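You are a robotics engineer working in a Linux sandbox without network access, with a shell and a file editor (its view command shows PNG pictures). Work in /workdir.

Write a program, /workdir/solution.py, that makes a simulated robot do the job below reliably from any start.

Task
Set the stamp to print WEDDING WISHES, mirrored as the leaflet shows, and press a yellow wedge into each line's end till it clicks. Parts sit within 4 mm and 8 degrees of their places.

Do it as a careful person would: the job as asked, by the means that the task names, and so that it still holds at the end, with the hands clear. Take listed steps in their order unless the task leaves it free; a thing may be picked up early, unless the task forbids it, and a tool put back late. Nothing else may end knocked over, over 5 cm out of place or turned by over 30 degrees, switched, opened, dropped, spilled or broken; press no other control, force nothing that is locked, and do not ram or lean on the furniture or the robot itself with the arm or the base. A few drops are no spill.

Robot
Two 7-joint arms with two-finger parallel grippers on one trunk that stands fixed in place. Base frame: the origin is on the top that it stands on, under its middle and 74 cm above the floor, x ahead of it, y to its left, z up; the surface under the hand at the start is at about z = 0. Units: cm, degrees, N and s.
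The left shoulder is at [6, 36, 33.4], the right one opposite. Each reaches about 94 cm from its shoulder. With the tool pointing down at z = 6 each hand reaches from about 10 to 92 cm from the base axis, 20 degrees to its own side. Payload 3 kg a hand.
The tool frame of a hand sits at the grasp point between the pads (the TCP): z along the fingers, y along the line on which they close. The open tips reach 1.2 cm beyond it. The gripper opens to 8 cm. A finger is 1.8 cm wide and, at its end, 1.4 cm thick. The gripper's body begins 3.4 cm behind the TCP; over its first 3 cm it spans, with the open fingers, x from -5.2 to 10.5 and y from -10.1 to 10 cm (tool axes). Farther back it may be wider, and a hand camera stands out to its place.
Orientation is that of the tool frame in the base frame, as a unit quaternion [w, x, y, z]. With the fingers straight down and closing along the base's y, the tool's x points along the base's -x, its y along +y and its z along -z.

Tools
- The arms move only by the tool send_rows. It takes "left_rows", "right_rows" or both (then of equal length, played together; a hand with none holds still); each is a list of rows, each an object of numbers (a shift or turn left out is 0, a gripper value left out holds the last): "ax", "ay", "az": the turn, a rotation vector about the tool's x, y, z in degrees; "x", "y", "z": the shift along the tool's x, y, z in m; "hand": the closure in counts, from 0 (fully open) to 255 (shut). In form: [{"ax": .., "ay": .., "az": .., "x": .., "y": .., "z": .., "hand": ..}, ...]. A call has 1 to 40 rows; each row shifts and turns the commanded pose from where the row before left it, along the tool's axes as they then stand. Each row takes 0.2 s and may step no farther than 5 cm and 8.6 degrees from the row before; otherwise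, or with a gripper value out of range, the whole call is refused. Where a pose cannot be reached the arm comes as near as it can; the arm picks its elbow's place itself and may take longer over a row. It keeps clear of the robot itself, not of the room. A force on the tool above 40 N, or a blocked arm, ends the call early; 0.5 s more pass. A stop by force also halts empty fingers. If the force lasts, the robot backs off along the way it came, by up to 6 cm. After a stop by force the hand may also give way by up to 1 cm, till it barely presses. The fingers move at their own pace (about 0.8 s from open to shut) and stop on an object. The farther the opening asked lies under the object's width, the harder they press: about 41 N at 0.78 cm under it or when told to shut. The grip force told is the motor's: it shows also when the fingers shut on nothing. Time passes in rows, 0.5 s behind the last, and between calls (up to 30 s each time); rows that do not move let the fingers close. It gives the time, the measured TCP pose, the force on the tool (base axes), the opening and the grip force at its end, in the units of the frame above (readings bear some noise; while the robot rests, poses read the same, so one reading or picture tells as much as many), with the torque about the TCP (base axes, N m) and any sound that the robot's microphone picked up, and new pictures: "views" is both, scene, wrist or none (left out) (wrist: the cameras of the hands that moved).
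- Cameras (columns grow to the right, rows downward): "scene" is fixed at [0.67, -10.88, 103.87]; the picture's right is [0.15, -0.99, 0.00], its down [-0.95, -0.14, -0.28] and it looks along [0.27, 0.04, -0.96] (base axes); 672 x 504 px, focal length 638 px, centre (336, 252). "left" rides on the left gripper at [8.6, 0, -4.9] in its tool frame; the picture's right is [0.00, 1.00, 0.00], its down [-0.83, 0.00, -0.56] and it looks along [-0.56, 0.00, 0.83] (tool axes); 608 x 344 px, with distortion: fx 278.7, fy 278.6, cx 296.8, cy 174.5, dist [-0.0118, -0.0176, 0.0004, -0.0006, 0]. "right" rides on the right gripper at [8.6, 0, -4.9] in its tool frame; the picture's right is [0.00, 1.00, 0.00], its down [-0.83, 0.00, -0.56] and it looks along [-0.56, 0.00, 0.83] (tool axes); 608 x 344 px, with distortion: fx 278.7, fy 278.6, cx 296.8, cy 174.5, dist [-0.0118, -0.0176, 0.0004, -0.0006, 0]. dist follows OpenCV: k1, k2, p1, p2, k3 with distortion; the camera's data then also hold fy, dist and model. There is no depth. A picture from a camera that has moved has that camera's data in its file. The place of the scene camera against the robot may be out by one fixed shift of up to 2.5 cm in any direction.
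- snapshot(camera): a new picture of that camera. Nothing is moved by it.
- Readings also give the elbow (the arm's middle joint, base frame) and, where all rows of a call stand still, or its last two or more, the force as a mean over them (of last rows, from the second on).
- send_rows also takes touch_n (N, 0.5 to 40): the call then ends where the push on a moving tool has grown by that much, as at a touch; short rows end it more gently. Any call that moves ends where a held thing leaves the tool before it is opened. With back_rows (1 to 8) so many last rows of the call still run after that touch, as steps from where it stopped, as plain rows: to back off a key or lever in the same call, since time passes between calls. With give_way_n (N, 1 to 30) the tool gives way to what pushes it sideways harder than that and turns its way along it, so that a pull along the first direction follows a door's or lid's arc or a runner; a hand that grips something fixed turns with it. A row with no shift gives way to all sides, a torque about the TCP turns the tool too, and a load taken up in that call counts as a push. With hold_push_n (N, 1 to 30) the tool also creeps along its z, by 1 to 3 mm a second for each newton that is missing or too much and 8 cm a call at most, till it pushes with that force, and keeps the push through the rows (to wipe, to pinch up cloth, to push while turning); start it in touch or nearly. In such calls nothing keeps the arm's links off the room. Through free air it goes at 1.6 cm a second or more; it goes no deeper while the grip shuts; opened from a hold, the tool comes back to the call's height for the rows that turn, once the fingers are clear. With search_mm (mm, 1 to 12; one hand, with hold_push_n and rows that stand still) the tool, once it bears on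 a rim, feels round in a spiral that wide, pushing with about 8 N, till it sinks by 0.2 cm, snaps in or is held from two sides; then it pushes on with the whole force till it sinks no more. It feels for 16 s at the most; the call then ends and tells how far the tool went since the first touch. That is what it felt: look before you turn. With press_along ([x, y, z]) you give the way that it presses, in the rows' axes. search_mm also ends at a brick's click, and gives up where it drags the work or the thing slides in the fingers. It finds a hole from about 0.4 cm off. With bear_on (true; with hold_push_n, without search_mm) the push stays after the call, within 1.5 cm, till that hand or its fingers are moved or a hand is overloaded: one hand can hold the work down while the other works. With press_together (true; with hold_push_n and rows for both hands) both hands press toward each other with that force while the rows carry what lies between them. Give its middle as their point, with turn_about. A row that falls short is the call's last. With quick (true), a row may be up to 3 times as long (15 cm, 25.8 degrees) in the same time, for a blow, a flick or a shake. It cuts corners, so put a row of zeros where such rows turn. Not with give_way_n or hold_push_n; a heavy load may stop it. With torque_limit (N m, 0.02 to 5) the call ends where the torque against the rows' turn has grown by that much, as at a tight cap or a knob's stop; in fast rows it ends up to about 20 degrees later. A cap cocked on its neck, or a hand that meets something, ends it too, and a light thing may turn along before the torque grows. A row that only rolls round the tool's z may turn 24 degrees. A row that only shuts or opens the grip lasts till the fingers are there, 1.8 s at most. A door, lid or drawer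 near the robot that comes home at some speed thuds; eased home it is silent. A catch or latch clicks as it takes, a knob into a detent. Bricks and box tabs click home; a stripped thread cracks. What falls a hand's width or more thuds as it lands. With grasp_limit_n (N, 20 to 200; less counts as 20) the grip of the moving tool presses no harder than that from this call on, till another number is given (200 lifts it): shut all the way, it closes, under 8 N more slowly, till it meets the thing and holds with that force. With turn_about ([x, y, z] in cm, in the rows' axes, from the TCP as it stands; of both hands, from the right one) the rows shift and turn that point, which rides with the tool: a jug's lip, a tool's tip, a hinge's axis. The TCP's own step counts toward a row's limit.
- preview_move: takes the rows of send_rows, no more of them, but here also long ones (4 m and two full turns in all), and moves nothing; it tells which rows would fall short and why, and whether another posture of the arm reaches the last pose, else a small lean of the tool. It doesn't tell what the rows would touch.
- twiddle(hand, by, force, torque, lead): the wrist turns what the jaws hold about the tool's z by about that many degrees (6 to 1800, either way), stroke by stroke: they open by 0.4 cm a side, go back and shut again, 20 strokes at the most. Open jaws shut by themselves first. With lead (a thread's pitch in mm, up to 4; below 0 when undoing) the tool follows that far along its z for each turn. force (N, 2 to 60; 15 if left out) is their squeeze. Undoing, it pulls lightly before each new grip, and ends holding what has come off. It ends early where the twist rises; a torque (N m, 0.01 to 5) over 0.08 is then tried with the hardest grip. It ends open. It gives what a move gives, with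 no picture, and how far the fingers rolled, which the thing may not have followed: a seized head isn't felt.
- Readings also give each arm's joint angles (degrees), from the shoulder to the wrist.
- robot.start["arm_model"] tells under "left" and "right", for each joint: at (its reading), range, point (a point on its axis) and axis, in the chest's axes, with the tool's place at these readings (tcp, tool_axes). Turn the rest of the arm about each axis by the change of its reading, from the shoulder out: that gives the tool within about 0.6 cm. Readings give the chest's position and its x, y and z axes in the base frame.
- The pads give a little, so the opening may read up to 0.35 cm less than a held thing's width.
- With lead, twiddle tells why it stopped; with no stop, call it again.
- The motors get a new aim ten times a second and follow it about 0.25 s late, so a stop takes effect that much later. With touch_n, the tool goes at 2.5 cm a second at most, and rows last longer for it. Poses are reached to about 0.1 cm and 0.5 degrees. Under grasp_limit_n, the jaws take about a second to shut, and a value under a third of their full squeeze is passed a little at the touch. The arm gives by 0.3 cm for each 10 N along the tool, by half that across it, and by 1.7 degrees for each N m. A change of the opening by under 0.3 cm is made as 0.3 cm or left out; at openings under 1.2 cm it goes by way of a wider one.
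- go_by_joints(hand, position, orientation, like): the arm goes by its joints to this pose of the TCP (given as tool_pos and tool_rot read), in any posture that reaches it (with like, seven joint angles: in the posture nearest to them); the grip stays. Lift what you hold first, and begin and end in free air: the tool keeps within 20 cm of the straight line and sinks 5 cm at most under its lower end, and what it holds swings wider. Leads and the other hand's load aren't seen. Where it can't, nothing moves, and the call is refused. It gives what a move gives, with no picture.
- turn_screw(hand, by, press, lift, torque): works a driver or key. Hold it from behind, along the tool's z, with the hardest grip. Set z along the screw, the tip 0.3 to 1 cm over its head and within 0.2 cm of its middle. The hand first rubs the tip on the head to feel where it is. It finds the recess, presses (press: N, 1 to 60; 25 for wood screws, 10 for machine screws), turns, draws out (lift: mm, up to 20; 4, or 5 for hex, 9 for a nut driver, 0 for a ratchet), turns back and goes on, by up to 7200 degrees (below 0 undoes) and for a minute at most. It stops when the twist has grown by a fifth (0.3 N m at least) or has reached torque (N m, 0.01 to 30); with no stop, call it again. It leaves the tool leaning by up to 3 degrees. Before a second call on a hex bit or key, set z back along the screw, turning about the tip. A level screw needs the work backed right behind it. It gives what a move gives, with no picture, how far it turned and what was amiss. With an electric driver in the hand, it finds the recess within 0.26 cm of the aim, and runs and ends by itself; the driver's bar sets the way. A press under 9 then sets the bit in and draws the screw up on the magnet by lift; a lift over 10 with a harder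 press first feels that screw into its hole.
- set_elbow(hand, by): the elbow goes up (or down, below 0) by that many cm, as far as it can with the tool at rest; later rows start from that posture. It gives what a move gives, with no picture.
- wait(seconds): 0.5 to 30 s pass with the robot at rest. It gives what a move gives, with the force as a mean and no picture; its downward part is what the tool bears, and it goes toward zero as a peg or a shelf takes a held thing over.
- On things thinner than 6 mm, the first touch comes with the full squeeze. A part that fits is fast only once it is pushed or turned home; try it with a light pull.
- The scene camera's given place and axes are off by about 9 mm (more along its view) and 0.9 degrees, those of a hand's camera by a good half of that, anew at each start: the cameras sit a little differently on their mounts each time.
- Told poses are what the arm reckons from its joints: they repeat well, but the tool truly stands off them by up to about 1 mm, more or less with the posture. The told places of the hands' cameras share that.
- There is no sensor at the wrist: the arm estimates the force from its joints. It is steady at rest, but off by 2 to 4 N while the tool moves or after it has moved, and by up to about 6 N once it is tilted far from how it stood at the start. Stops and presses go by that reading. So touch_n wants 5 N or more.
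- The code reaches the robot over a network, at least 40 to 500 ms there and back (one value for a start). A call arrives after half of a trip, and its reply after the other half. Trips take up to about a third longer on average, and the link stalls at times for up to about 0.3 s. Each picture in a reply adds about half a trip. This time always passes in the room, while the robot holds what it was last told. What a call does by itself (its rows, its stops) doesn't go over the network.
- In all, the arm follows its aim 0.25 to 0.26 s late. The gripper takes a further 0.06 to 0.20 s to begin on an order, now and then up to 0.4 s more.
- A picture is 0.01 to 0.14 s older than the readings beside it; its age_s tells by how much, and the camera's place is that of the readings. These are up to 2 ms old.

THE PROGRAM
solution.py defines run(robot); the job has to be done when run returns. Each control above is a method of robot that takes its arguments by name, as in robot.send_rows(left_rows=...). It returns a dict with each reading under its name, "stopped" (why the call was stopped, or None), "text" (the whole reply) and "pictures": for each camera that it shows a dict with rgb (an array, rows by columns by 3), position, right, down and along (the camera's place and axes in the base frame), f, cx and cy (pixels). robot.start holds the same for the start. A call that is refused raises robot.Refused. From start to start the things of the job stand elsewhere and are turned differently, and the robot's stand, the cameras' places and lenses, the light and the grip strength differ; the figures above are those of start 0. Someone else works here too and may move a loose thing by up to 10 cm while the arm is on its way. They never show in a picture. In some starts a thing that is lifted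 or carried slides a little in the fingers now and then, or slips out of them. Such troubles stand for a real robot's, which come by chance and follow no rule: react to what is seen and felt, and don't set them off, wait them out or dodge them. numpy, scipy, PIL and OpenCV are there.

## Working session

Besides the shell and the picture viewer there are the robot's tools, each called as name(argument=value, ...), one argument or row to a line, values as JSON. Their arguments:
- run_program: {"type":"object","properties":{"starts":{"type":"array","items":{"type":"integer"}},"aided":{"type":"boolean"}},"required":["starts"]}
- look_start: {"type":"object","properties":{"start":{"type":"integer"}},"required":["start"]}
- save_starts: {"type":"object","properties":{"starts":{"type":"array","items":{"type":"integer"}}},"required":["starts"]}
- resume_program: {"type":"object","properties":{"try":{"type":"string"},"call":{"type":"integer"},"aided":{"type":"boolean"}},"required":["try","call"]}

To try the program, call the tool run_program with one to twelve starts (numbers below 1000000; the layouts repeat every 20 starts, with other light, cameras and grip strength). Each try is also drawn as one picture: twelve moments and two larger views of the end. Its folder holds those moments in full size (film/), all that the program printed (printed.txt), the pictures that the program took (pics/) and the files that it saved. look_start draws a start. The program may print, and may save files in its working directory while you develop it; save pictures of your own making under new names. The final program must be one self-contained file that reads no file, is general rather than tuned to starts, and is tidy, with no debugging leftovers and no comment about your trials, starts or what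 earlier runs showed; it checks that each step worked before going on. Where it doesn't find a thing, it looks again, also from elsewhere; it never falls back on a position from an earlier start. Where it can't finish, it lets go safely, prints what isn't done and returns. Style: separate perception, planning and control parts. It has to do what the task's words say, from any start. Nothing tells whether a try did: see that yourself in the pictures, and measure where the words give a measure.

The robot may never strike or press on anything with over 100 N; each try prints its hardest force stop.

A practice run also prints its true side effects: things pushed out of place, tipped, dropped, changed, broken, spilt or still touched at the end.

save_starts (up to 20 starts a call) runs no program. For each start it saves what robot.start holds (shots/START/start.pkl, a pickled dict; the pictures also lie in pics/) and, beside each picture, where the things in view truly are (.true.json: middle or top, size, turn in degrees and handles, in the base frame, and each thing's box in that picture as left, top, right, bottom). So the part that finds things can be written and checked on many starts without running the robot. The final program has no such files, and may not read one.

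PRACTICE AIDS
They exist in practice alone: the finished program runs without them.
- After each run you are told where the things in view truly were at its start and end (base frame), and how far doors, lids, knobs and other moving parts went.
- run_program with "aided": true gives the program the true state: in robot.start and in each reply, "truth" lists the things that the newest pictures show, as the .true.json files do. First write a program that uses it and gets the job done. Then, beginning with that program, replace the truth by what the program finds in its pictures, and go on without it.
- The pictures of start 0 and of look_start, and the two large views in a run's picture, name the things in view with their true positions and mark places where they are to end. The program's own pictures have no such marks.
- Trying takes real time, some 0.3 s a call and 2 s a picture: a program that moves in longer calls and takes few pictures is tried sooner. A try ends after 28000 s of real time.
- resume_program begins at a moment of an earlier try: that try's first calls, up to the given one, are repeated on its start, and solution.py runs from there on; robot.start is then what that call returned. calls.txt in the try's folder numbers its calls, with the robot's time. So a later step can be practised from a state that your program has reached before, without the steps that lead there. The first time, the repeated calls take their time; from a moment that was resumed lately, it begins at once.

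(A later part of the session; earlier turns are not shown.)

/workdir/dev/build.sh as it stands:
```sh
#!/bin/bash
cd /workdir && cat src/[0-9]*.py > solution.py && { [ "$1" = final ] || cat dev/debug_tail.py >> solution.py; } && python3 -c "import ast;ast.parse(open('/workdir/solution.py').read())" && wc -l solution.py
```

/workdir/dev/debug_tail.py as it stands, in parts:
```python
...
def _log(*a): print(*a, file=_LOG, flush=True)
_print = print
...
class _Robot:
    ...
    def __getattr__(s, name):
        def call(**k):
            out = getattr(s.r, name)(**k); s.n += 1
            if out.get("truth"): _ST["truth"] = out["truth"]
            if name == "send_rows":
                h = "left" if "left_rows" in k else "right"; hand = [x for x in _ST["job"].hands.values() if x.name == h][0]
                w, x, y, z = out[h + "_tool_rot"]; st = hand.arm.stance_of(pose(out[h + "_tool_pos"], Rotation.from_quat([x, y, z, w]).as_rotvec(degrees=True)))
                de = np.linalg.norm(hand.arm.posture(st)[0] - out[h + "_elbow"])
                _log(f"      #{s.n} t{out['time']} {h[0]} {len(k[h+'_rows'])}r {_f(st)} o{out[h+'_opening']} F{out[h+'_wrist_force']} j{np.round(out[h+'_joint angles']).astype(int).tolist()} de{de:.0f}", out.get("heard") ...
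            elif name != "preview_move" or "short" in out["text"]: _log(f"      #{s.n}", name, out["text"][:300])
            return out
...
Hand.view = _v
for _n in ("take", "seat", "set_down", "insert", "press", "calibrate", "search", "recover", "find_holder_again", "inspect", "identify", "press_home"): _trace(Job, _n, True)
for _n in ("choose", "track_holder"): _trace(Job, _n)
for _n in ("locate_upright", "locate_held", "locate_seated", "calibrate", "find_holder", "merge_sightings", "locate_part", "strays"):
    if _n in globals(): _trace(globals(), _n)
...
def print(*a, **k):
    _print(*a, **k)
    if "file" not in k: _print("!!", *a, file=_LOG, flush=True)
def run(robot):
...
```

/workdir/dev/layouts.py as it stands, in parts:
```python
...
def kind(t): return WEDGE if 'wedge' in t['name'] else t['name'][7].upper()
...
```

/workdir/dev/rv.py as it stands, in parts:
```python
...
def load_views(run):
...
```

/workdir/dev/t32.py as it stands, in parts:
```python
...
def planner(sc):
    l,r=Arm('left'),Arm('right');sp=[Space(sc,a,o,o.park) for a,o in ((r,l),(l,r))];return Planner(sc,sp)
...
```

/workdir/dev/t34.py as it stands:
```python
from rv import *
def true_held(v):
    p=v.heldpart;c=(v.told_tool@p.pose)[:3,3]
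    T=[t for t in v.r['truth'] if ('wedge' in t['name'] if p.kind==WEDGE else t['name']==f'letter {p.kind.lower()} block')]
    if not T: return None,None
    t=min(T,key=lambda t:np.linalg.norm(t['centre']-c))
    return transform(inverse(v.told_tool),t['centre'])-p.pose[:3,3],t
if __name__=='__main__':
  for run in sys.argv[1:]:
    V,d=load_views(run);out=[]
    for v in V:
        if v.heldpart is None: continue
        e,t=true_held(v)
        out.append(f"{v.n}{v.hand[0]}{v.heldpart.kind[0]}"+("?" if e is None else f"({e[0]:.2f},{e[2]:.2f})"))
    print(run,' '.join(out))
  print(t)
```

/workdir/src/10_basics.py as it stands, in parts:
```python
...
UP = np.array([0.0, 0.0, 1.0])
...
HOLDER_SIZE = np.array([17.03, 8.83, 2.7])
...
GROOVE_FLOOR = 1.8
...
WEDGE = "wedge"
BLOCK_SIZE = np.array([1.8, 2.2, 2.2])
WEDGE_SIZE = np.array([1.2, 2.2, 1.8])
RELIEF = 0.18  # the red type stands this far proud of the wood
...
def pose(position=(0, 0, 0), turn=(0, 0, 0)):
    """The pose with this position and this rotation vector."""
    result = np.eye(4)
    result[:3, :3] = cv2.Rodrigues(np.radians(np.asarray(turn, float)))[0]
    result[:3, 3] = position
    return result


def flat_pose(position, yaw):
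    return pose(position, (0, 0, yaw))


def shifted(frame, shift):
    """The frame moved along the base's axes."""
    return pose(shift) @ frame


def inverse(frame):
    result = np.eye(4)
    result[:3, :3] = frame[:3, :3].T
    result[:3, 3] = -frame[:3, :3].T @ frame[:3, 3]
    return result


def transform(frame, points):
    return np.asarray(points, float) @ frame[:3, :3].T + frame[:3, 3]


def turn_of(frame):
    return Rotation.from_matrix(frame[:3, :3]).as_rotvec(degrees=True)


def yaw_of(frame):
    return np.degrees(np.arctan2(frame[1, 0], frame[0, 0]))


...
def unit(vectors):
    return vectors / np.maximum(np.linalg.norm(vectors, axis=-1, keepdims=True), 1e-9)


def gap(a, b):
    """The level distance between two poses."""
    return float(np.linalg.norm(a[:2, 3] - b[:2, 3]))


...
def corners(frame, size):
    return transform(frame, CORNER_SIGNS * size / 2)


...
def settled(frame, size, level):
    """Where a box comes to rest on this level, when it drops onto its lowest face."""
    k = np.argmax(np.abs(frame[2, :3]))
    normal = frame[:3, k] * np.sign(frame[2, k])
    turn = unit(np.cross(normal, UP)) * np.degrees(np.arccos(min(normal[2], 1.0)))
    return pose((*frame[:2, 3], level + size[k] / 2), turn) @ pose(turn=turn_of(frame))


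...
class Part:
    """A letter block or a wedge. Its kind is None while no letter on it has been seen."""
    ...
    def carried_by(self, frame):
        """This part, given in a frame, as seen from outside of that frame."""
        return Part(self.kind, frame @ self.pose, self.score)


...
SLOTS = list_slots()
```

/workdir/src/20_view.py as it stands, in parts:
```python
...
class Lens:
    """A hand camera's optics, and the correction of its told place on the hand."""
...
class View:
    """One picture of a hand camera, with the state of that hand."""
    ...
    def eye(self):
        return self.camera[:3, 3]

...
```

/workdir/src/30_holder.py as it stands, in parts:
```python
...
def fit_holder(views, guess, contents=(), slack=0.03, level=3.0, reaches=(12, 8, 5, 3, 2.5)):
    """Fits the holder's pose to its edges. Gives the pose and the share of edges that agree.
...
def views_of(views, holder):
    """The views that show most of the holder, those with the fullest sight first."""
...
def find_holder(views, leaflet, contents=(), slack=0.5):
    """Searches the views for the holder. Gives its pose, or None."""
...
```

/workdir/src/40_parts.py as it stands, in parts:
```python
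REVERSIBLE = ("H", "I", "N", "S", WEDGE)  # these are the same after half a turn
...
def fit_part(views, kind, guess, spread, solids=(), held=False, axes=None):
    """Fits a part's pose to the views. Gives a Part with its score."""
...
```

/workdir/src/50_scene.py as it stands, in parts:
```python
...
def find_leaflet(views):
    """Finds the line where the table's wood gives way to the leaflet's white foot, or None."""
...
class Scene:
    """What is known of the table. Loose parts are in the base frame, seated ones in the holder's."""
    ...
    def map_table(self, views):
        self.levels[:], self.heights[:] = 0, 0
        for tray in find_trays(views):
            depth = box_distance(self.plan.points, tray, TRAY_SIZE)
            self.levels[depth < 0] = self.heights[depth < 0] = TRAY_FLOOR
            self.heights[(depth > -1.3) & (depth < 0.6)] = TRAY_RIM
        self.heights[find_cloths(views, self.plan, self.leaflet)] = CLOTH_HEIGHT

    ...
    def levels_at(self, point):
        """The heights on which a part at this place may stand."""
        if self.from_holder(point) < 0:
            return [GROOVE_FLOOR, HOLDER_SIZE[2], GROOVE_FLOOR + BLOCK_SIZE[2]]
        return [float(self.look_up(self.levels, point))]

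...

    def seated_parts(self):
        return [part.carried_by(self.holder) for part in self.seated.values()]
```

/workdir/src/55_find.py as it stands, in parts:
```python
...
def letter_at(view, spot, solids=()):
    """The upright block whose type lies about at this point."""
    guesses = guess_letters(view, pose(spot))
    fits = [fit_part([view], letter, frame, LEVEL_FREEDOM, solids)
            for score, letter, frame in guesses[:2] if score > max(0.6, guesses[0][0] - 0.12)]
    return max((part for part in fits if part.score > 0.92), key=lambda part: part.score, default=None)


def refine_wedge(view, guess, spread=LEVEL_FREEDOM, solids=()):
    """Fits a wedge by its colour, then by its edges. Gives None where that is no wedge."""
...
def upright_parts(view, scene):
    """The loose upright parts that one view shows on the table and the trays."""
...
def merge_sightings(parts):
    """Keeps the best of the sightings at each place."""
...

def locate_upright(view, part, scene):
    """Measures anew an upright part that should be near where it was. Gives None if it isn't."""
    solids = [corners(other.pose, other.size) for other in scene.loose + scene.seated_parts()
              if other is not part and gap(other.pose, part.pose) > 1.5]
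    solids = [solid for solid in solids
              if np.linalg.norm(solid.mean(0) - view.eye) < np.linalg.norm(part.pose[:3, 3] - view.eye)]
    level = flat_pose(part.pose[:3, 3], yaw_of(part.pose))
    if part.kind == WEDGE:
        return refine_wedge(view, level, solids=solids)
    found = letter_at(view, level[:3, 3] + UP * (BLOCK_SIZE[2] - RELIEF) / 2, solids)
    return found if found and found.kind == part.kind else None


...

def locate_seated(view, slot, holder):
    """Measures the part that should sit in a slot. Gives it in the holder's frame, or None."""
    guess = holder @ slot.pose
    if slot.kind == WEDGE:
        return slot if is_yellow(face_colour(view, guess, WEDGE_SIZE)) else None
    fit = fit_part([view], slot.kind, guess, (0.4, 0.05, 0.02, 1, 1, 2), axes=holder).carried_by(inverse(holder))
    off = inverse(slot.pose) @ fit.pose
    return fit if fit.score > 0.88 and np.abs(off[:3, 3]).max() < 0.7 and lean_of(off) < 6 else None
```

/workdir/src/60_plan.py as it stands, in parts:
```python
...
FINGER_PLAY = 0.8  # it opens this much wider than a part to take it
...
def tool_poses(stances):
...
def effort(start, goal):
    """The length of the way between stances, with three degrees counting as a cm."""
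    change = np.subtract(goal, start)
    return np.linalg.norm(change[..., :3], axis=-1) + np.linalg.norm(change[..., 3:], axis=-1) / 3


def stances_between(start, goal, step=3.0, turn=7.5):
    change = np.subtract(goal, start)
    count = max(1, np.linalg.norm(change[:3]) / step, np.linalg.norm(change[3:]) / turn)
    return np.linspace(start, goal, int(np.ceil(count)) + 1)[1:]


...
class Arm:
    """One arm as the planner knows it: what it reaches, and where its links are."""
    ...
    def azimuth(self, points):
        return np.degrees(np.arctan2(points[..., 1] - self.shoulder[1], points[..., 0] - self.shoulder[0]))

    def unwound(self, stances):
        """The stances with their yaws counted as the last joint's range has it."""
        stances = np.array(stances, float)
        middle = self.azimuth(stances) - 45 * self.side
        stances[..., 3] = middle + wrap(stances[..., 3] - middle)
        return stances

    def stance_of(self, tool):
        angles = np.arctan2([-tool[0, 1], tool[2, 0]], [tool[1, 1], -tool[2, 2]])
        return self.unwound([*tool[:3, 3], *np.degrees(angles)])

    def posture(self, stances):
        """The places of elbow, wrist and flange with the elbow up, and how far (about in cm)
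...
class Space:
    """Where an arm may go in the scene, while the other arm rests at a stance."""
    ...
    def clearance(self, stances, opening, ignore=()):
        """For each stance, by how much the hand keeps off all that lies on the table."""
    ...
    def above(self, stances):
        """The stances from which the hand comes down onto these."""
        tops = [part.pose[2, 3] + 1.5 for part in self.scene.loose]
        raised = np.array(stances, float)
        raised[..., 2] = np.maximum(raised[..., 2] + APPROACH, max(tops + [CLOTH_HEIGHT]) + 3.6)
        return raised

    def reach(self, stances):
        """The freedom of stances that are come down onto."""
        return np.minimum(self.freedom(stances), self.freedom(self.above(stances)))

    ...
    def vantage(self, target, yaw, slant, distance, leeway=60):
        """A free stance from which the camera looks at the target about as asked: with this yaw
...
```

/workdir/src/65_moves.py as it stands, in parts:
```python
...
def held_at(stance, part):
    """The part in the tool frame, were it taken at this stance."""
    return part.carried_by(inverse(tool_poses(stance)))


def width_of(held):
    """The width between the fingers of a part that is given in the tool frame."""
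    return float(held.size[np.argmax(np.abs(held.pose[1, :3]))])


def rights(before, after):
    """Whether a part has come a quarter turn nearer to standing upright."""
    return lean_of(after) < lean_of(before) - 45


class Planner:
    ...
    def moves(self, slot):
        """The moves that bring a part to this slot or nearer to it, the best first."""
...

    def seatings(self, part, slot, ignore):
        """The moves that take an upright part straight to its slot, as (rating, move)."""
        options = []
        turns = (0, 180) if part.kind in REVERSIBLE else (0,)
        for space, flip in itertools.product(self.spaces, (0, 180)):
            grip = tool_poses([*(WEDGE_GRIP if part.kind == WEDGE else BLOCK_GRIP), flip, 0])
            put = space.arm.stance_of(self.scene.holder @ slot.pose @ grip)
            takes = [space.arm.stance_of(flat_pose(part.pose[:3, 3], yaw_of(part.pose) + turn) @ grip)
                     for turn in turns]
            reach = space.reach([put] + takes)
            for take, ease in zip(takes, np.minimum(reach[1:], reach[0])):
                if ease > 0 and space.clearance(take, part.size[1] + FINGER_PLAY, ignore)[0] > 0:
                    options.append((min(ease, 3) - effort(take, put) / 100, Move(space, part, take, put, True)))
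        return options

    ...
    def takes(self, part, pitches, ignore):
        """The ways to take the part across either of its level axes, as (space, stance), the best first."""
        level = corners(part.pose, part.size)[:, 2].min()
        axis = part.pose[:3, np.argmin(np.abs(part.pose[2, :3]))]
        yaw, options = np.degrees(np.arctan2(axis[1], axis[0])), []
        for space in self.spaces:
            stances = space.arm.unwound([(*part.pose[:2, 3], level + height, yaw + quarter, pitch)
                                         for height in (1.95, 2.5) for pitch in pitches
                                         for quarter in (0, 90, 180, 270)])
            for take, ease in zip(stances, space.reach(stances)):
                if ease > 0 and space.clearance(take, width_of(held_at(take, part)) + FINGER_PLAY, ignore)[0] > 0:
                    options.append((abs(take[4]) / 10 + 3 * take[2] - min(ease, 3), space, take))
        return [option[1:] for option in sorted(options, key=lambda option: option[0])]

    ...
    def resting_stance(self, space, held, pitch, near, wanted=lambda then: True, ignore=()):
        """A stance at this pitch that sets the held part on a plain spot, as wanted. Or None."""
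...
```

```bash
cd /workdir; cat > src/70_hand.py <<'EOF'
# =====================================================================================
# Control
# =====================================================================================

TOUCH_FORCE = 8
LEG_LENGTH, LEG_TURN = 22, 130  # a way is gone in legs, with the elbow set right after each


class Trouble(Exception):
    """A step didn't work; the job goes on from the state that it left."""


class Hand:
    """Moves one hand, and keeps track of its commanded pose (aim) and of what it holds."""

    def __init__(self, robot, arm):
        self.robot, self.arm, self.name = robot, arm, arm.name
        self.lens = Lens(robot.start["pictures"][self.name])
        self.held = None  # a Part in the tool frame
        self.clicks = 0
        self.read(robot.start)
        self.aim = self.tool

    def read(self, reply):
        w, x, y, z = reply[f"{self.name}_tool_rot"]
        turn = Rotation.from_quat([x, y, z, w]).as_rotvec(degrees=True)
        self.told = pose(reply[f"{self.name}_tool_pos"], turn)
        self.opening = reply[f"{self.name}_opening"]
        self.push = reply[f"{self.name}_wrist_force"][2]
        self.clicks += any(sound in str(reply.get("heard")) for sound in ("snap", "click"))
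        self.reply = reply

    @property
    def tool(self):
        return shifted(self.told, -self.lens.floor * UP)

    @property
    def stance(self):
        return self.arm.stance_of(self.tool)

    def command(self, control, aim, **arguments):
        """Calls a control that is to take the aim to this pose. Gives whether a touch ended it."""
        try:
            self.read(control(**arguments))
        except self.robot.Refused as refusal:
            raise Trouble(f"the {self.name} arm refused to move: {refusal}") from refusal
        stopped, short = self.reply["stopped"], "out of reach" in self.reply["text"]
        touched = bool(stopped) and "row's line" in stopped
        if touched:
            line = unit((aim - self.aim)[:3, 3])
            self.aim = shifted(self.aim, line * (line @ (self.tool - self.aim)[:3, 3]))
        else:
            self.aim = self.tool if stopped or short else aim
        if self.held is not None and self.opening < width_of(self.held) - 0.6:
            lost, self.held = self.held, None
            raise Trouble(f"the {lost.kind} slipped out of the {self.name} hand")
        if not touched and (stopped or short and effort(self.stance, self.arm.stance_of(aim)) > 1.5):
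            raise Trouble(stopped or f"the {self.name} arm fell short")
        return touched

    def rows(self, poses):
        steps = [inverse(a) @ b for a, b in zip([self.aim, *poses], poses)]
        values = [map(float, [*step[:3, 3] / 100, *turn_of(step)]) for step in steps]
        return [dict(zip(("x", "y", "z", "ax", "ay", "az"), row)) for row in values]

    def send(self, poses, opening=None, **options):
        """Takes the aim through these poses, a row each. Gives whether a touch ended that early."""
        for first in range(0, len(poses), 40):
            batch = poses[first:first + 40]
            rows = self.rows(batch)
            if opening is not None:
                rows[0]["hand"] = int(np.clip(round((8 - opening) * 255 / 8), 0, 255))
            if self.command(self.robot.send_rows, batch[-1], **{f"{self.name}_rows": rows}, **options):
                return True
        return False

    def view(self):
        """Takes a picture with the hand at rest."""
        self.send([self.aim], views="wrist")
        view = View(self.reply["pictures"][self.name], self.lens, self.told, self.opening)
        if self.held is not None:
            view.held = corners(self.held.pose, self.held.size + 0.3)
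        return view

    def travel(self, stances, opening=None):
        """Goes through free air along these corners."""
        step = 4.0 if self.held is None else 3.0
        for corner in stances:
            for end in stances_between(self.stance, corner, LEG_LENGTH, LEG_TURN):
                path = stances_between(self.arm.stance_of(self.aim), end, step, 7.0)
                self.send(tool_poses(path), opening)
                self.raise_elbow()

    def raise_elbow(self):
        """Brings the elbow back up when the arm has let it swivel aside."""
        joints = list(self.reply[f"{self.name}_joint angles"])
        if abs(joints[2]) > 20:
            wrist = self.arm.posture(self.stance)[1]
            joints[0], joints[2] = float(-self.arm.side * self.arm.azimuth(wrist)), 0.0
            x, y, z, w = Rotation.from_matrix(self.aim[:3, :3]).as_quat().tolist()
            position = (self.aim[:3, 3] + self.lens.floor * UP).tolist()
            self.command(self.robot.go_by_joints, self.aim, hand=self.name, position=position,
                         orientation=[w, x, y, z], like=joints)

    def can_travel(self, stances):
        """Whether the robot itself finds every pose along these corners in reach."""
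        path = [self.stance]
        for corner in stances:
            path += list(stances_between(path[-1], corner, 20, 40))
        reply = self.robot.preview_move(**{f"{self.name}_rows": self.rows(tool_poses(path[1:41]))})
        return "fall short" not in reply["text"]

    def glide(self, aim, step, **options):
        """Takes the aim straight to a pose. Gives whether a touch ended that early."""
        change = inverse(self.aim) @ aim
        shift, turn = change[:3, 3], turn_of(change)
        count = int(np.ceil(max(1, np.linalg.norm(shift) / step, np.linalg.norm(turn) / 5)))
        shares = np.arange(1, count + 1) / count
        return self.send([self.aim @ pose(shift * share, turn * share) for share in shares], **options)

    def steer(self, target, step=1.5):
        """Moves the aim by as much as the tool stands off the target."""
        self.glide(target @ inverse(self.tool) @ self.aim, step)

    def rise(self, height):
        """Goes straight up to this height, if it is lower."""
        if height > self.aim[2, 3] + 0.05:
            self.glide(shifted(self.aim, UP * (height - self.aim[2, 3])), 1.2)

    def sink(self, height):
        """Goes straight down to this height, or till it touches. Gives how far above it ends."""
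        self.glide(shifted(self.aim, UP * (height - self.tool[2, 3])), 0.4, touch_n=TOUCH_FORCE)
        return self.tool[2, 3] - height

    def grip(self):
        self.send([self.aim], opening=0, grasp_limit_n=50)

    def release(self, opening):
        self.held = None
        self.send([self.aim], opening=opening)


EOF
cat > src/80_job.py <<'EOF'
SURVEY_PLACES = ((41, 43), (27, 43), (27, 20), (40, 20))  # for the left hand; mirrored for the right
CALIBRATION_VIEWS = ((0, 0, 24), (70, 30, 19), (0, 34, 15), (-70, 30, 19), (-140, 25, 19))  # yaw, slant, distance
HOVER = 0.3  # a part is lined up with the groove this far above its rim
GROOVE_DEPTH = HOLDER_SIZE[2] - GROOVE_FLOOR
RELEASE_OPENING = 2.7
PRESS_LIMIT = 33
MOVES_PER_SLOT = 16


class Unfinished(Exception):
    """The job can't go on."""


class Job:
    def __init__(self, robot):
        self.scene = Scene()
        left, right = Arm("left"), Arm("right")
        self.hands = {arm: Hand(robot, arm) for arm in (right, left)}
        self.spaces = {arm: Space(self.scene, arm, other, other.park) for arm, other in ((right, left), (left, right))}
        self.planner = Planner(self.scene, list(self.spaces.values()))
        self.hand = self.hands[left]  # the one that is at work; the other is parked
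        self.failed = []  # the stances at which moves were begun that didn't work

    # ---- Getting about ----

    @property
    def space(self):
        return self.spaces[self.hand.arm]

    def leave_start(self):
        """Draws both hands out from between the leaflet and the shelf, and parks one of them."""
        for hand in self.hands.values():
            x, y, z, yaw, pitch = hand.stance
            if x > 39:
                hand.travel([(back, y, min(z, 28), yaw, pitch) for back in (max(x - 4, 39), 39)])
        for self.hand, first in itertools.permutations(self.hands.values()):
            route = Space(self.scene, first.arm, self.hand.arm, self.hand.stance).route(first.stance, first.arm.park)
            if route:
                return first.travel(route, opening=0)
        raise Unfinished("the arms are in each other's way")

    def go(self, stance, opening=None):
        route = self.space.route(self.hand.stance, stance)
        if route is None:
            raise Trouble(f"the {self.hand.name} hand has no free way")
        self.hand.travel(route, opening)

    def use(self, arm):
        """Puts this arm to work, after parking the other."""
        if arm is not self.hand.arm:
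            self.go(self.hand.arm.park)
            self.hand = self.hands[arm]

    def look(self, target, yaw, slant, distance, leeway=60):
        """A list with a view of the target, taken about as asked; empty where none can be had."""
        stance = self.space.vantage(np.array(target, float), yaw, slant, distance, leeway)
        route = None if stance is None else self.space.route(self.hand.stance, stance)
        if route is None or not self.hand.can_travel(route):
            return []
        self.hand.travel(route, opening=0 if self.hand.held is None else None)
        return [self.hand.view()]

    # ---- Learning the scene ----

    def explore(self):
        """Finds the leaflet and the holder, calibrates both cameras on it, and finds the parts."""
        surveys = {self.hand.arm: [], self.space.other: []}
        for slant, distance in ((0, 30), (15, 25), (30, 34)):
            for arm, survey in surveys.items():
                self.use(arm)
                survey += [view for x, y in SURVEY_PLACES for view in self.look((x, y * arm.side, 0), 0, slant, distance)]
            views = sum(surveys.values(), [])
            leaflet = find_leaflet(views)
            self.scene.leaflet = leaflet or self.scene.leaflet
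            self.scene.holder = find_holder(views, self.scene.leaflet)
            if leaflet and self.scene.holder is not None:
                break
        if self.scene.holder is None:
            raise Unfinished("the holder can't be found")
        for arm in reversed(surveys):
            self.use(arm)
            self.calibrate(surveys[arm])
        self.scene.map_table(views)
        self.scene.loose = merge_sightings([part for view in views for part in upright_parts(view, self.scene)])

    def calibrate(self, survey):
        arm = self.hand.arm
        for turn in (0, 25, -25):
            top = transform(self.scene.holder, HOLDER_SIZE * UP)
            views = [view for yaw, slant, distance in CALIBRATION_VIEWS
                     for view in self.look(top, arm.azimuth(top) + yaw * arm.side + turn, slant, distance)]
            if len(views) >= 3:
                holder, shares = calibrate(views + views_of(survey, self.scene.holder), self.scene.holder)
                if sum(share > 0.6 for share in shares[:len(views)]) >= 3:
                    self.scene.holder = holder
                    return
            self.hand.lens.correction, survey = np.eye(4), []
            self.find_holder_again(0.5)
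        raise Unfinished(f"the {arm.name} camera can't be calibrated")

    def track_holder(self, view):
        """Measures the holder anew in a close view. Gives whether it is about where it was."""
        holder, share = fit_holder([view], self.scene.holder, self.scene.seated.values(), 0.03, 0.3, (8, 5, 3, 2.5))
        if share < 0.65 or gap(holder, self.scene.holder) > 0.7:
            return False
        self.scene.holder = flat_pose(holder[:3, 3] * [1, 1, 0], yaw_of(holder))
        return True

    def find_holder_again(self, slack=0.1):
        """Looks for the holder from above, round where it was."""
        views, place = [], self.scene.holder[:3, 3]
        for shift in ((3, 0, 0), (-6, 0, 0), (10, 0, 0), (0, 12, 0), (0, -12, 0)):
            views += self.look(place + shift, 0, 0, 28)
            holder = find_holder(views, self.scene.leaflet, self.scene.seated.values(), slack) if views else None
            if holder is not None:
                self.scene.holder = holder
                return
        raise Unfinished("the holder can't be found")

    def notice(self, view):
        """Adds the upright parts that a view shows, where they aren't known yet."""
        for part in upright_parts(view, self.scene):
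            if not any(known.kind == part.kind and gap(known.pose, part.pose) < 1 for known in self.scene.loose):
                self.scene.add(part)

    def search(self):
        """Looks for the missing parts: round the hand first, then all over the table."""
        here = self.hand.stance[:3] * [1, 1, 0]
        places = [(self.hand.arm, here + shift) for shift in ((3, 0, 0), (-6, 0, 0), (10, 0, 0))]
        for arm in (self.hand.arm, self.space.other):
            places += [(arm, np.array((x, y * arm.side, 0.0))) for x, y in ((38, 5), (24, 5), (24, 25), (38, 25), (40, 45), (27, 45))]
        for arm, place in places:
            self.use(arm)
            for view in self.look(place, arm.azimuth(place), 0, 24):
                self.notice(view)
            if not self.scene.missing():
                return
        raise Unfinished("missing parts")

    # ---- Moving one part ----

    def choose(self, slot):
        """The best move for this slot that has a free way, those that failed before last."""
        options = []
        for move in itertools.islice(self.planner.moves(slot), 12):
            hand, space = self.hands[move.space.arm], move.space
            over_take, over_put = space.above(move.take), space.above(move.put)
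            there, on = space.route(hand.stance, over_take), space.route(over_take, over_put)
            if there and on:
                self.use(hand.arm)
                doubts = sum(effort(move.take, take) < 0.5 for take in self.failed)
                doubts += not hand.can_travel([*there, move.take, over_take, *on, move.put])
                options.append((doubts, move))
                if not doubts:
                    break
        if not options:
            raise Unfinished(f"neither hand can bring the {slot.kind} to its place")
        return min(options, key=lambda option: option[0])[1]

    def take(self, move):
        """Looks at the part from close by, grips it as planned and lifts it."""
        hand, space, part = self.hand, self.space, move.part
        grip = held_at(move.take, part)
        opening = width_of(grip) + FINGER_PLAY
        self.go(space.above(move.take), opening)
        view = hand.view()
        found = locate_loose(view, part, self.scene)
        if found is None:
            self.scene.loose.remove(part)
        else:
            part.pose = found.pose
        self.notice(view)
        if part not in self.scene.loose:
            raise Trouble(f"the {part.kind} isn't where it was")
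        take = hand.arm.stance_of(part.pose @ inverse(grip.pose))
        if space.clearance(take, opening, [part])[0] < -0.15 or space.reach(take)[0] < -0.4:
            raise Trouble(f"the {part.kind} can't be taken as planned")
        hand.steer(tool_poses([*take[:2], take[2] + 2.6, *take[3:]]))
        if hand.sink(take[2]) > 0.35:
            raise Trouble(f"the fingers met something over the {part.kind}")
        hand.grip()
        if abs(hand.opening + 0.1 - width_of(grip)) > (0.25 if part.upright else 0.55):
            hand.release(opening)
            raise Trouble(f"the fingers didn't close on the {part.kind}")
        self.scene.loose.remove(part)
        hand.held = Part(part.kind, shifted(grip.pose, (inverse(hand.tool) @ part.pose - grip.pose)[:3, 3] * [1, 0, 1]))
        hand.rise(space.above(take)[2])

    def set_down(self, put):
        """Lowers the held part onto the table at this stance, and lets it go. A part that
        topples from there counts as missing, till it has been seen again."""
        hand, over = self.hand, self.space.above(put)
        self.go(over)
        hand.steer(tool_poses([*put[:2], put[2] + 1.5, *put[3:]]))
        hand.sink(put[2] - 0.05)
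        part = hand.held.carried_by(hand.tool)
        if np.abs(part.pose[2, :3]).max() > np.cos(np.radians(6)):
            self.scene.add(Part(part.kind, settled(part.pose, part.size, self.scene.levels_at(put[:3])[0])))
        hand.release(max(width_of(hand.held), hand.opening) + FINGER_PLAY)
        hand.rise(over[2])

    def tool_for(self, slot, back=0.0, aside=0.0):
        """The tool's pose with the held part in its slot, or so far back along the line and aside."""
        return self.scene.holder @ slot.pose @ pose((-back, aside, 0)) @ inverse(self.hand.held.pose)

    def seat(self, slot):
        """Puts the held part into its slot, lets it go and checks that it sits there."""
        hand, clicks = self.hand, self.hand.clicks
        lead = self.planner.lead(slot)
        self.come_over(slot, lead)
        self.insert(slot, lead)
        if slot.kind == WEDGE:
            self.press(self.tool_for(slot)[2, 3])
        else:
            target = self.tool_for(slot, -self.planner.overrun(slot))
            hand.steer(shifted(target, UP * max(hand.tool[2, 3] + hand.push / 20 - target[2, 3], 0.15)), 0.25)
        hand.release(RELEASE_OPENING)
        hand.rise(self.space.above(hand.stance)[2])
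        view = hand.view()
        self.scene.seated[slot] = slot
        self.track_holder(view)
        del self.scene.seated[slot]
        seated = locate_seated(view, slot, self.scene.holder)
        if slot.kind == WEDGE:
            if seated and hand.clicks == clicks:
                self.press_with_tips(slot)
            seated = slot if hand.clicks > clicks else None
        if seated is None:
            raise Trouble(f"the {slot.kind} isn't home")
        self.scene.seated[slot] = seated

    def come_over(self, slot, lead):
        """Brings the held part over the groove, and measures there the holder and the part."""
        for _ in range(3):
            put = self.hand.arm.stance_of(self.tool_for(slot, lead))
            if self.space.reach(put)[0] < -1.0:
                raise Trouble(f"the place of the {slot.kind} is out of this hand's reach")
            self.go(self.space.above(put))
            view = self.hand.view()
            if self.track_holder(view):
                held = locate_held(view, self.hand.held)
                if held is None:
                    raise Trouble(f"the {slot.kind} has shifted in the fingers")
                self.hand.held = held
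                return
            self.find_holder_again()
        raise Trouble("the holder doesn't show well")

    def insert(self, slot, lead):
        """Lowers the held part into the groove, trying a little aside where it meets the rim.
        A block goes in behind its place. A wedge first pushes the line together from there."""
        hand, wedge = self.hand, slot.kind == WEDGE
        target, hover = self.tool_for(slot, lead), GROOVE_DEPTH + HOVER
        hand.steer(shifted(target, (BLOCK_SIZE[2] + 0.8) * UP))
        if hand.sink(target[2, 3] + hover) > 0.25:
            raise Trouble(f"the {slot.kind} met something over the groove")
        for forward, aside in ((0, 0), (1, 0.07), (1, -0.07), (-1, 0.07), (-1, -0.07), (2.5, 0.14), (2.5, -0.14)):
            for dither in (0, 0, 0.04, -0.04, 0.07):
                target = self.tool_for(slot, (0 if wedge else lead) - 0.1 * forward + dither, aside)
                hand.steer(shifted(target, hover * UP), 0.3)
                off = inverse(target) @ hand.tool
                if abs(off[1, 3]) < 0.035 and abs(yaw_of(off)) < 0.7 and abs(off[0, 3]) < (0.08 if wedge else 0.15):
                    break
            if hand.sink(target[2, 3] + 0.15) < 0.4:
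                return
            hand.rise(target[2, 3] + hover)
        raise Trouble(f"the {slot.kind} doesn't go into the groove")

    def press(self, height):
        """Pushes down in small steps from this height on, till it clicks, and eases off again."""
        hand, clicks = self.hand, self.hand.clicks
        for depth in np.arange(0.2, 1.9, 0.2):
            hand.glide(shifted(hand.aim, UP * (height - depth - hand.aim[2, 3])), 0.2)
            if hand.clicks > clicks or hand.push > PRESS_LIMIT:
                break
        hand.rise(hand.tool[2, 3])

    def press_with_tips(self, slot):
        """Presses the shut fingers' tips on a wedge that stands in its slot."""
        hand, top = self.hand, self.scene.holder @ slot.pose @ pose((-0.55, 0, WEDGE_SIZE[2] / 2))
        stance = np.array([*top[:2, 3], top[2, 3] + 1.2, hand.stance[3], 0])
        self.go(self.space.above(stance), opening=0)
        hand.steer(tool_poses(stance + [0, 0, 1.5, 0, 0]))
        if hand.sink(stance[2]) < 0.6:
            self.press(hand.tool[2, 3])
        hand.rise(self.space.above(stance)[2])

    # ---- The whole job ----

    def free_hand(self):
        """Raises the hand off the work, and sets down what it still holds."""
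        hand, space = self.hand, self.space
        hand.rise(space.above(np.zeros(5))[2] + (hand.held is not None))
        if hand.held is not None:
            put = self.planner.resting_stance(space, hand.held, hand.stance[4], hand.stance)
            if put is None:
                raise Unfinished(f"there is no place to set the {hand.held.kind} down")
            self.set_down(put)

    def fill(self, slot):
        """Moves parts till the right one sits in this slot."""
        for _ in range(MOVES_PER_SLOT):
            move = None
            try:
                self.free_hand()
                if self.scene.missing():
                    self.search()
                move = self.choose(slot)
                self.use(move.space.arm)
                self.take(move)
                if move.seats:
                    return self.seat(slot)
                self.set_down(move.put)
            except Trouble as trouble:
                print(f"Trying again: {trouble}")
                self.failed += [move.take] if move else []
        raise Unfinished(f"the {slot.kind} couldn't be seated")

    def withdraw(self):
        """Leaves both hands empty and parked."""
        for _ in range(3):
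            try:
                self.free_hand()
                return self.go(self.hand.arm.park)
            except (Trouble, Unfinished) as trouble:
                print(f"While withdrawing: {trouble}")

    def run(self):
        try:
            self.leave_start()
            self.explore()
            for slot in SLOTS:
                self.fill(slot)
        except (Trouble, Unfinished) as reason:
            print(f"Stopping: {reason}")
        self.withdraw()
        undone = [slot.kind for slot in SLOTS if slot not in self.scene.seated]
        print(f"Not seated: {', '.join(undone)}" if undone else "The stamp is set and locked.")


def run(robot):
    Job(robot).run()
EOF
python3 - <<'EOF'
def sub(p,a,b):
    s=open(p).read();assert a in s,(p,a);open(p,'w').write(s.replace(a,b))
sub('src/50_scene.py','''    def seated_parts(self):''','''    def add(self, part):
        """Takes in a loose part, in place of any that was thought to be there."""
        self.loose = [known for known in self.loose if gap(known.pose, part.pose) > 1.5] + [part]

    def missing(self):
        """The kinds of the parts whose places aren't known."""
        known = Counter(part.kind for part in self.loose + list(self.seated.values()))
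        return list((Counter(slot.kind for slot in SLOTS) - known).elements())

    def seated_parts(self):''')
s=open('src/55_find.py').read()
i=s.index('def locate_upright');j=s.index('def locate_seated')
s=s[:i]+'''def locate_loose(view, part, scene):
    """Measures anew a loose part that should be near where it was. Gives None if it isn't."""
    solids = [corners(other.pose, other.size) for other in scene.loose + scene.seated_parts()
              if other is not part and gap(other.pose, part.pose) > 1.5]
    solids = [solid for solid in solids
              if np.linalg.norm(solid.mean(0) - view.eye) < np.linalg.norm(part.pose[:3, 3] - view.eye)]
    level = flat_pose(part.pose[:3, 3], yaw_of(part.pose))
    if part.kind == WEDGE:
        found = refine_wedge(view, level, solids=solids)
    else:
        found = letter_at(view, level[:3, 3] + UP * (BLOCK_SIZE[2] - RELIEF) / 2, solids)
    if found is None or found.kind != part.kind:
        return None
    if part.kind in REVERSIBLE and found.pose[:3, 0] @ part.pose[:3, 0] < 0:
        found.pose = found.pose @ flat_pose((0, 0, 0), 180)
    return found if found.pose[:3, 0] @ part.pose[:3, 0] > np.cos(np.radians(20)) else None


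def locate_held(view, part):
    """Measures how a part that is held upright lies in the fingers. Gives it in the tool frame,
    or None. Its shift across the line of sight shows best; a large one is a slide downward."""
    guess, sight = view.tool @ part.pose, view.tool @ pose(turn=(0, -52, 0))
    across, along = sight[:3, 0], sight[:3, 2]
    fit = max((fit_part([view], part.kind, shifted(guess, shift * across), (0.3, 0.05, 0, 0, 0, 0), held=True, axes=sight)
               for shift in (0, 0.3, -0.3, 0.6)), key=lambda fit: fit.score)
    shift = (fit.pose - guess)[:3, 3] @ across
    if shift > 0.2:
        fit = fit_part([view], part.kind, shifted(fit.pose, 0.6 * shift * along), (0.3, 0.05, 0.02, 0, 2, 0), held=True, axes=sight)
    good = fit.score > (0.7 if part.kind == WEDGE else 0.86) and abs(shift) < 0.65
    return fit.carried_by(inverse(view.tool)) if good else None


'''+s[j:]
open('src/55_find.py','w').write(s)
sub('src/65_moves.py','''        level = corners(part.pose, part.size)[:, 2].min()
''','''        level, top = np.sort(corners(part.pose, part.size)[:, 2])[[0, -1]]
''')
sub('src/65_moves.py','''            stances = space.arm.unwound([(*part.pose[:2, 3], level + height, yaw + quarter, pitch)
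                                         for height in (1.95, 2.5) for pitch in pitches
                                         for quarter in (0, 90, 180, 270)])
''','''            stances = space.arm.unwound([(*part.pose[:2, 3], tips + tip_drop(pitch), yaw + quarter, pitch)
                                         for tips in np.linspace(level + 0.55, top - 0.68, 3)
                                         for pitch in pitches for quarter in (0, 90, 180, 270)])
''')
sub('src/65_moves.py','''def rights(before''','''def tip_drop(pitch):
    """How far the fingers' lowest corner lies under the TCP."""
    return 1.2 * np.cos(np.radians(pitch)) + 0.9 * abs(np.sin(np.radians(pitch)))


def rights(before''')
sub('src/65_moves.py','''    def seatings(self''','''    def lead(self, slot):
        """How far behind its place a part is to come down, well clear of the one before it."""
        if slot.kind == WEDGE:
            return 1.1
        lags = [known.pose[0, 3] - part.pose[0, 3] for known, part in self.scene.seated.items()
                if gap(known.pose, slot.pose) < 2]
        return 0.7 + max(lags + [0]) / 2

    @staticmethod
    def overrun(slot):
        """How far beyond its place a block is slid: the last of a line pushes the line together."""
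        return 0.3 if SLOTS[SLOTS.index(slot) + 1].pose[1, 3] != slot.pose[1, 3] else 0.0

    def seatings(self''')
sub('dev/debug_tail.py','"SHORT " + out["text"][:300] if "short" in out["text"] else "")','"SHORT " + str([l for l in out["text"].split("\\n") if "reach" in l]) if "reach" in out["text"] else "")')
sub('dev/debug_tail.py','''            elif name != "preview_move" or "short" in out["text"]: _log(f"      #{s.n}", name, out["text"][:300])''','''            elif name == "go_by_joints": _log(f"      #{s.n} joints", np.round(out[k["hand"]+'_joint angles']).astype(int).tolist(), out["stopped"] or "")
            elif name != "preview_move" or "short" in out["text"]: _log(f"      #{s.n}", name, out["text"][:300])''')
sub('dev/debug_tail.py','"search", "recover", "find_holder_again", "inspect", "identify", "press_home")','"search", "find_holder_again", "inspect", "examine", "press_with_tips")')
sub('dev/debug_tail.py','"locate_upright"','"locate_loose"')
sub('dev/debug_tail.py','"locate_part", "strays"','"identify_stray", "stray_spots"')
sub('dev/debug_tail.py','''    _print(*a, **k)
''','''    if not str(a[0]).startswith("Trying again: the D isn"): _print(*a, **k)
''')
EOF
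bash dev/build.sh; cd dev; cat > t36.py <<'EOF'
from t34 import *
for run in sys.argv[1:]:
    V,d=load_views(run);out=[]
    for v in V:
        p=v.heldpart
        if p is None or abs(v.tool[2,3]-8.8)>1.5: continue
        f=locate_held(v,p)
        e=None if f is None else (f.pose-p.pose)[:3,3]
        if f is None or p.kind==WEDGE or abs(e[0])>.07 or f.score<.93: out.append(f"{v.n}{p.kind[0]}"+("None" if f is None else f"({e[0]:.2f},{e[2]:.2f},{f.score:.2f})"))
    print(run,' '.join(out))
EOF
python3 t36.py 012_start4 012_start5 012_start19 012_start9
```

```text
1849 solution.py
012_start4 64w(0.02,0.03,0.99) 67w(0.02,0.03,0.93)
012_start5 60w(-0.03,-0.04,0.99) 64w(0.01,0.01,0.94)
012_start19 24E(0.12,0.15,0.99) 52I(-0.08,-0.10,0.96) 67w(-0.00,-0.01,0.99) 69w(0.05,0.06,0.84) 71w(0.04,0.05,0.89) 73w(0.07,0.08,0.86) 75w(0.07,0.09,0.90) 77w(0.04,0.04,0.89) 79w(0.05,0.06,0.89) 81w(0.03,0.04,0.90) 83w(0.01,0.01,0.98)
012_start9 20W(0.06,0.08,0.91)
```

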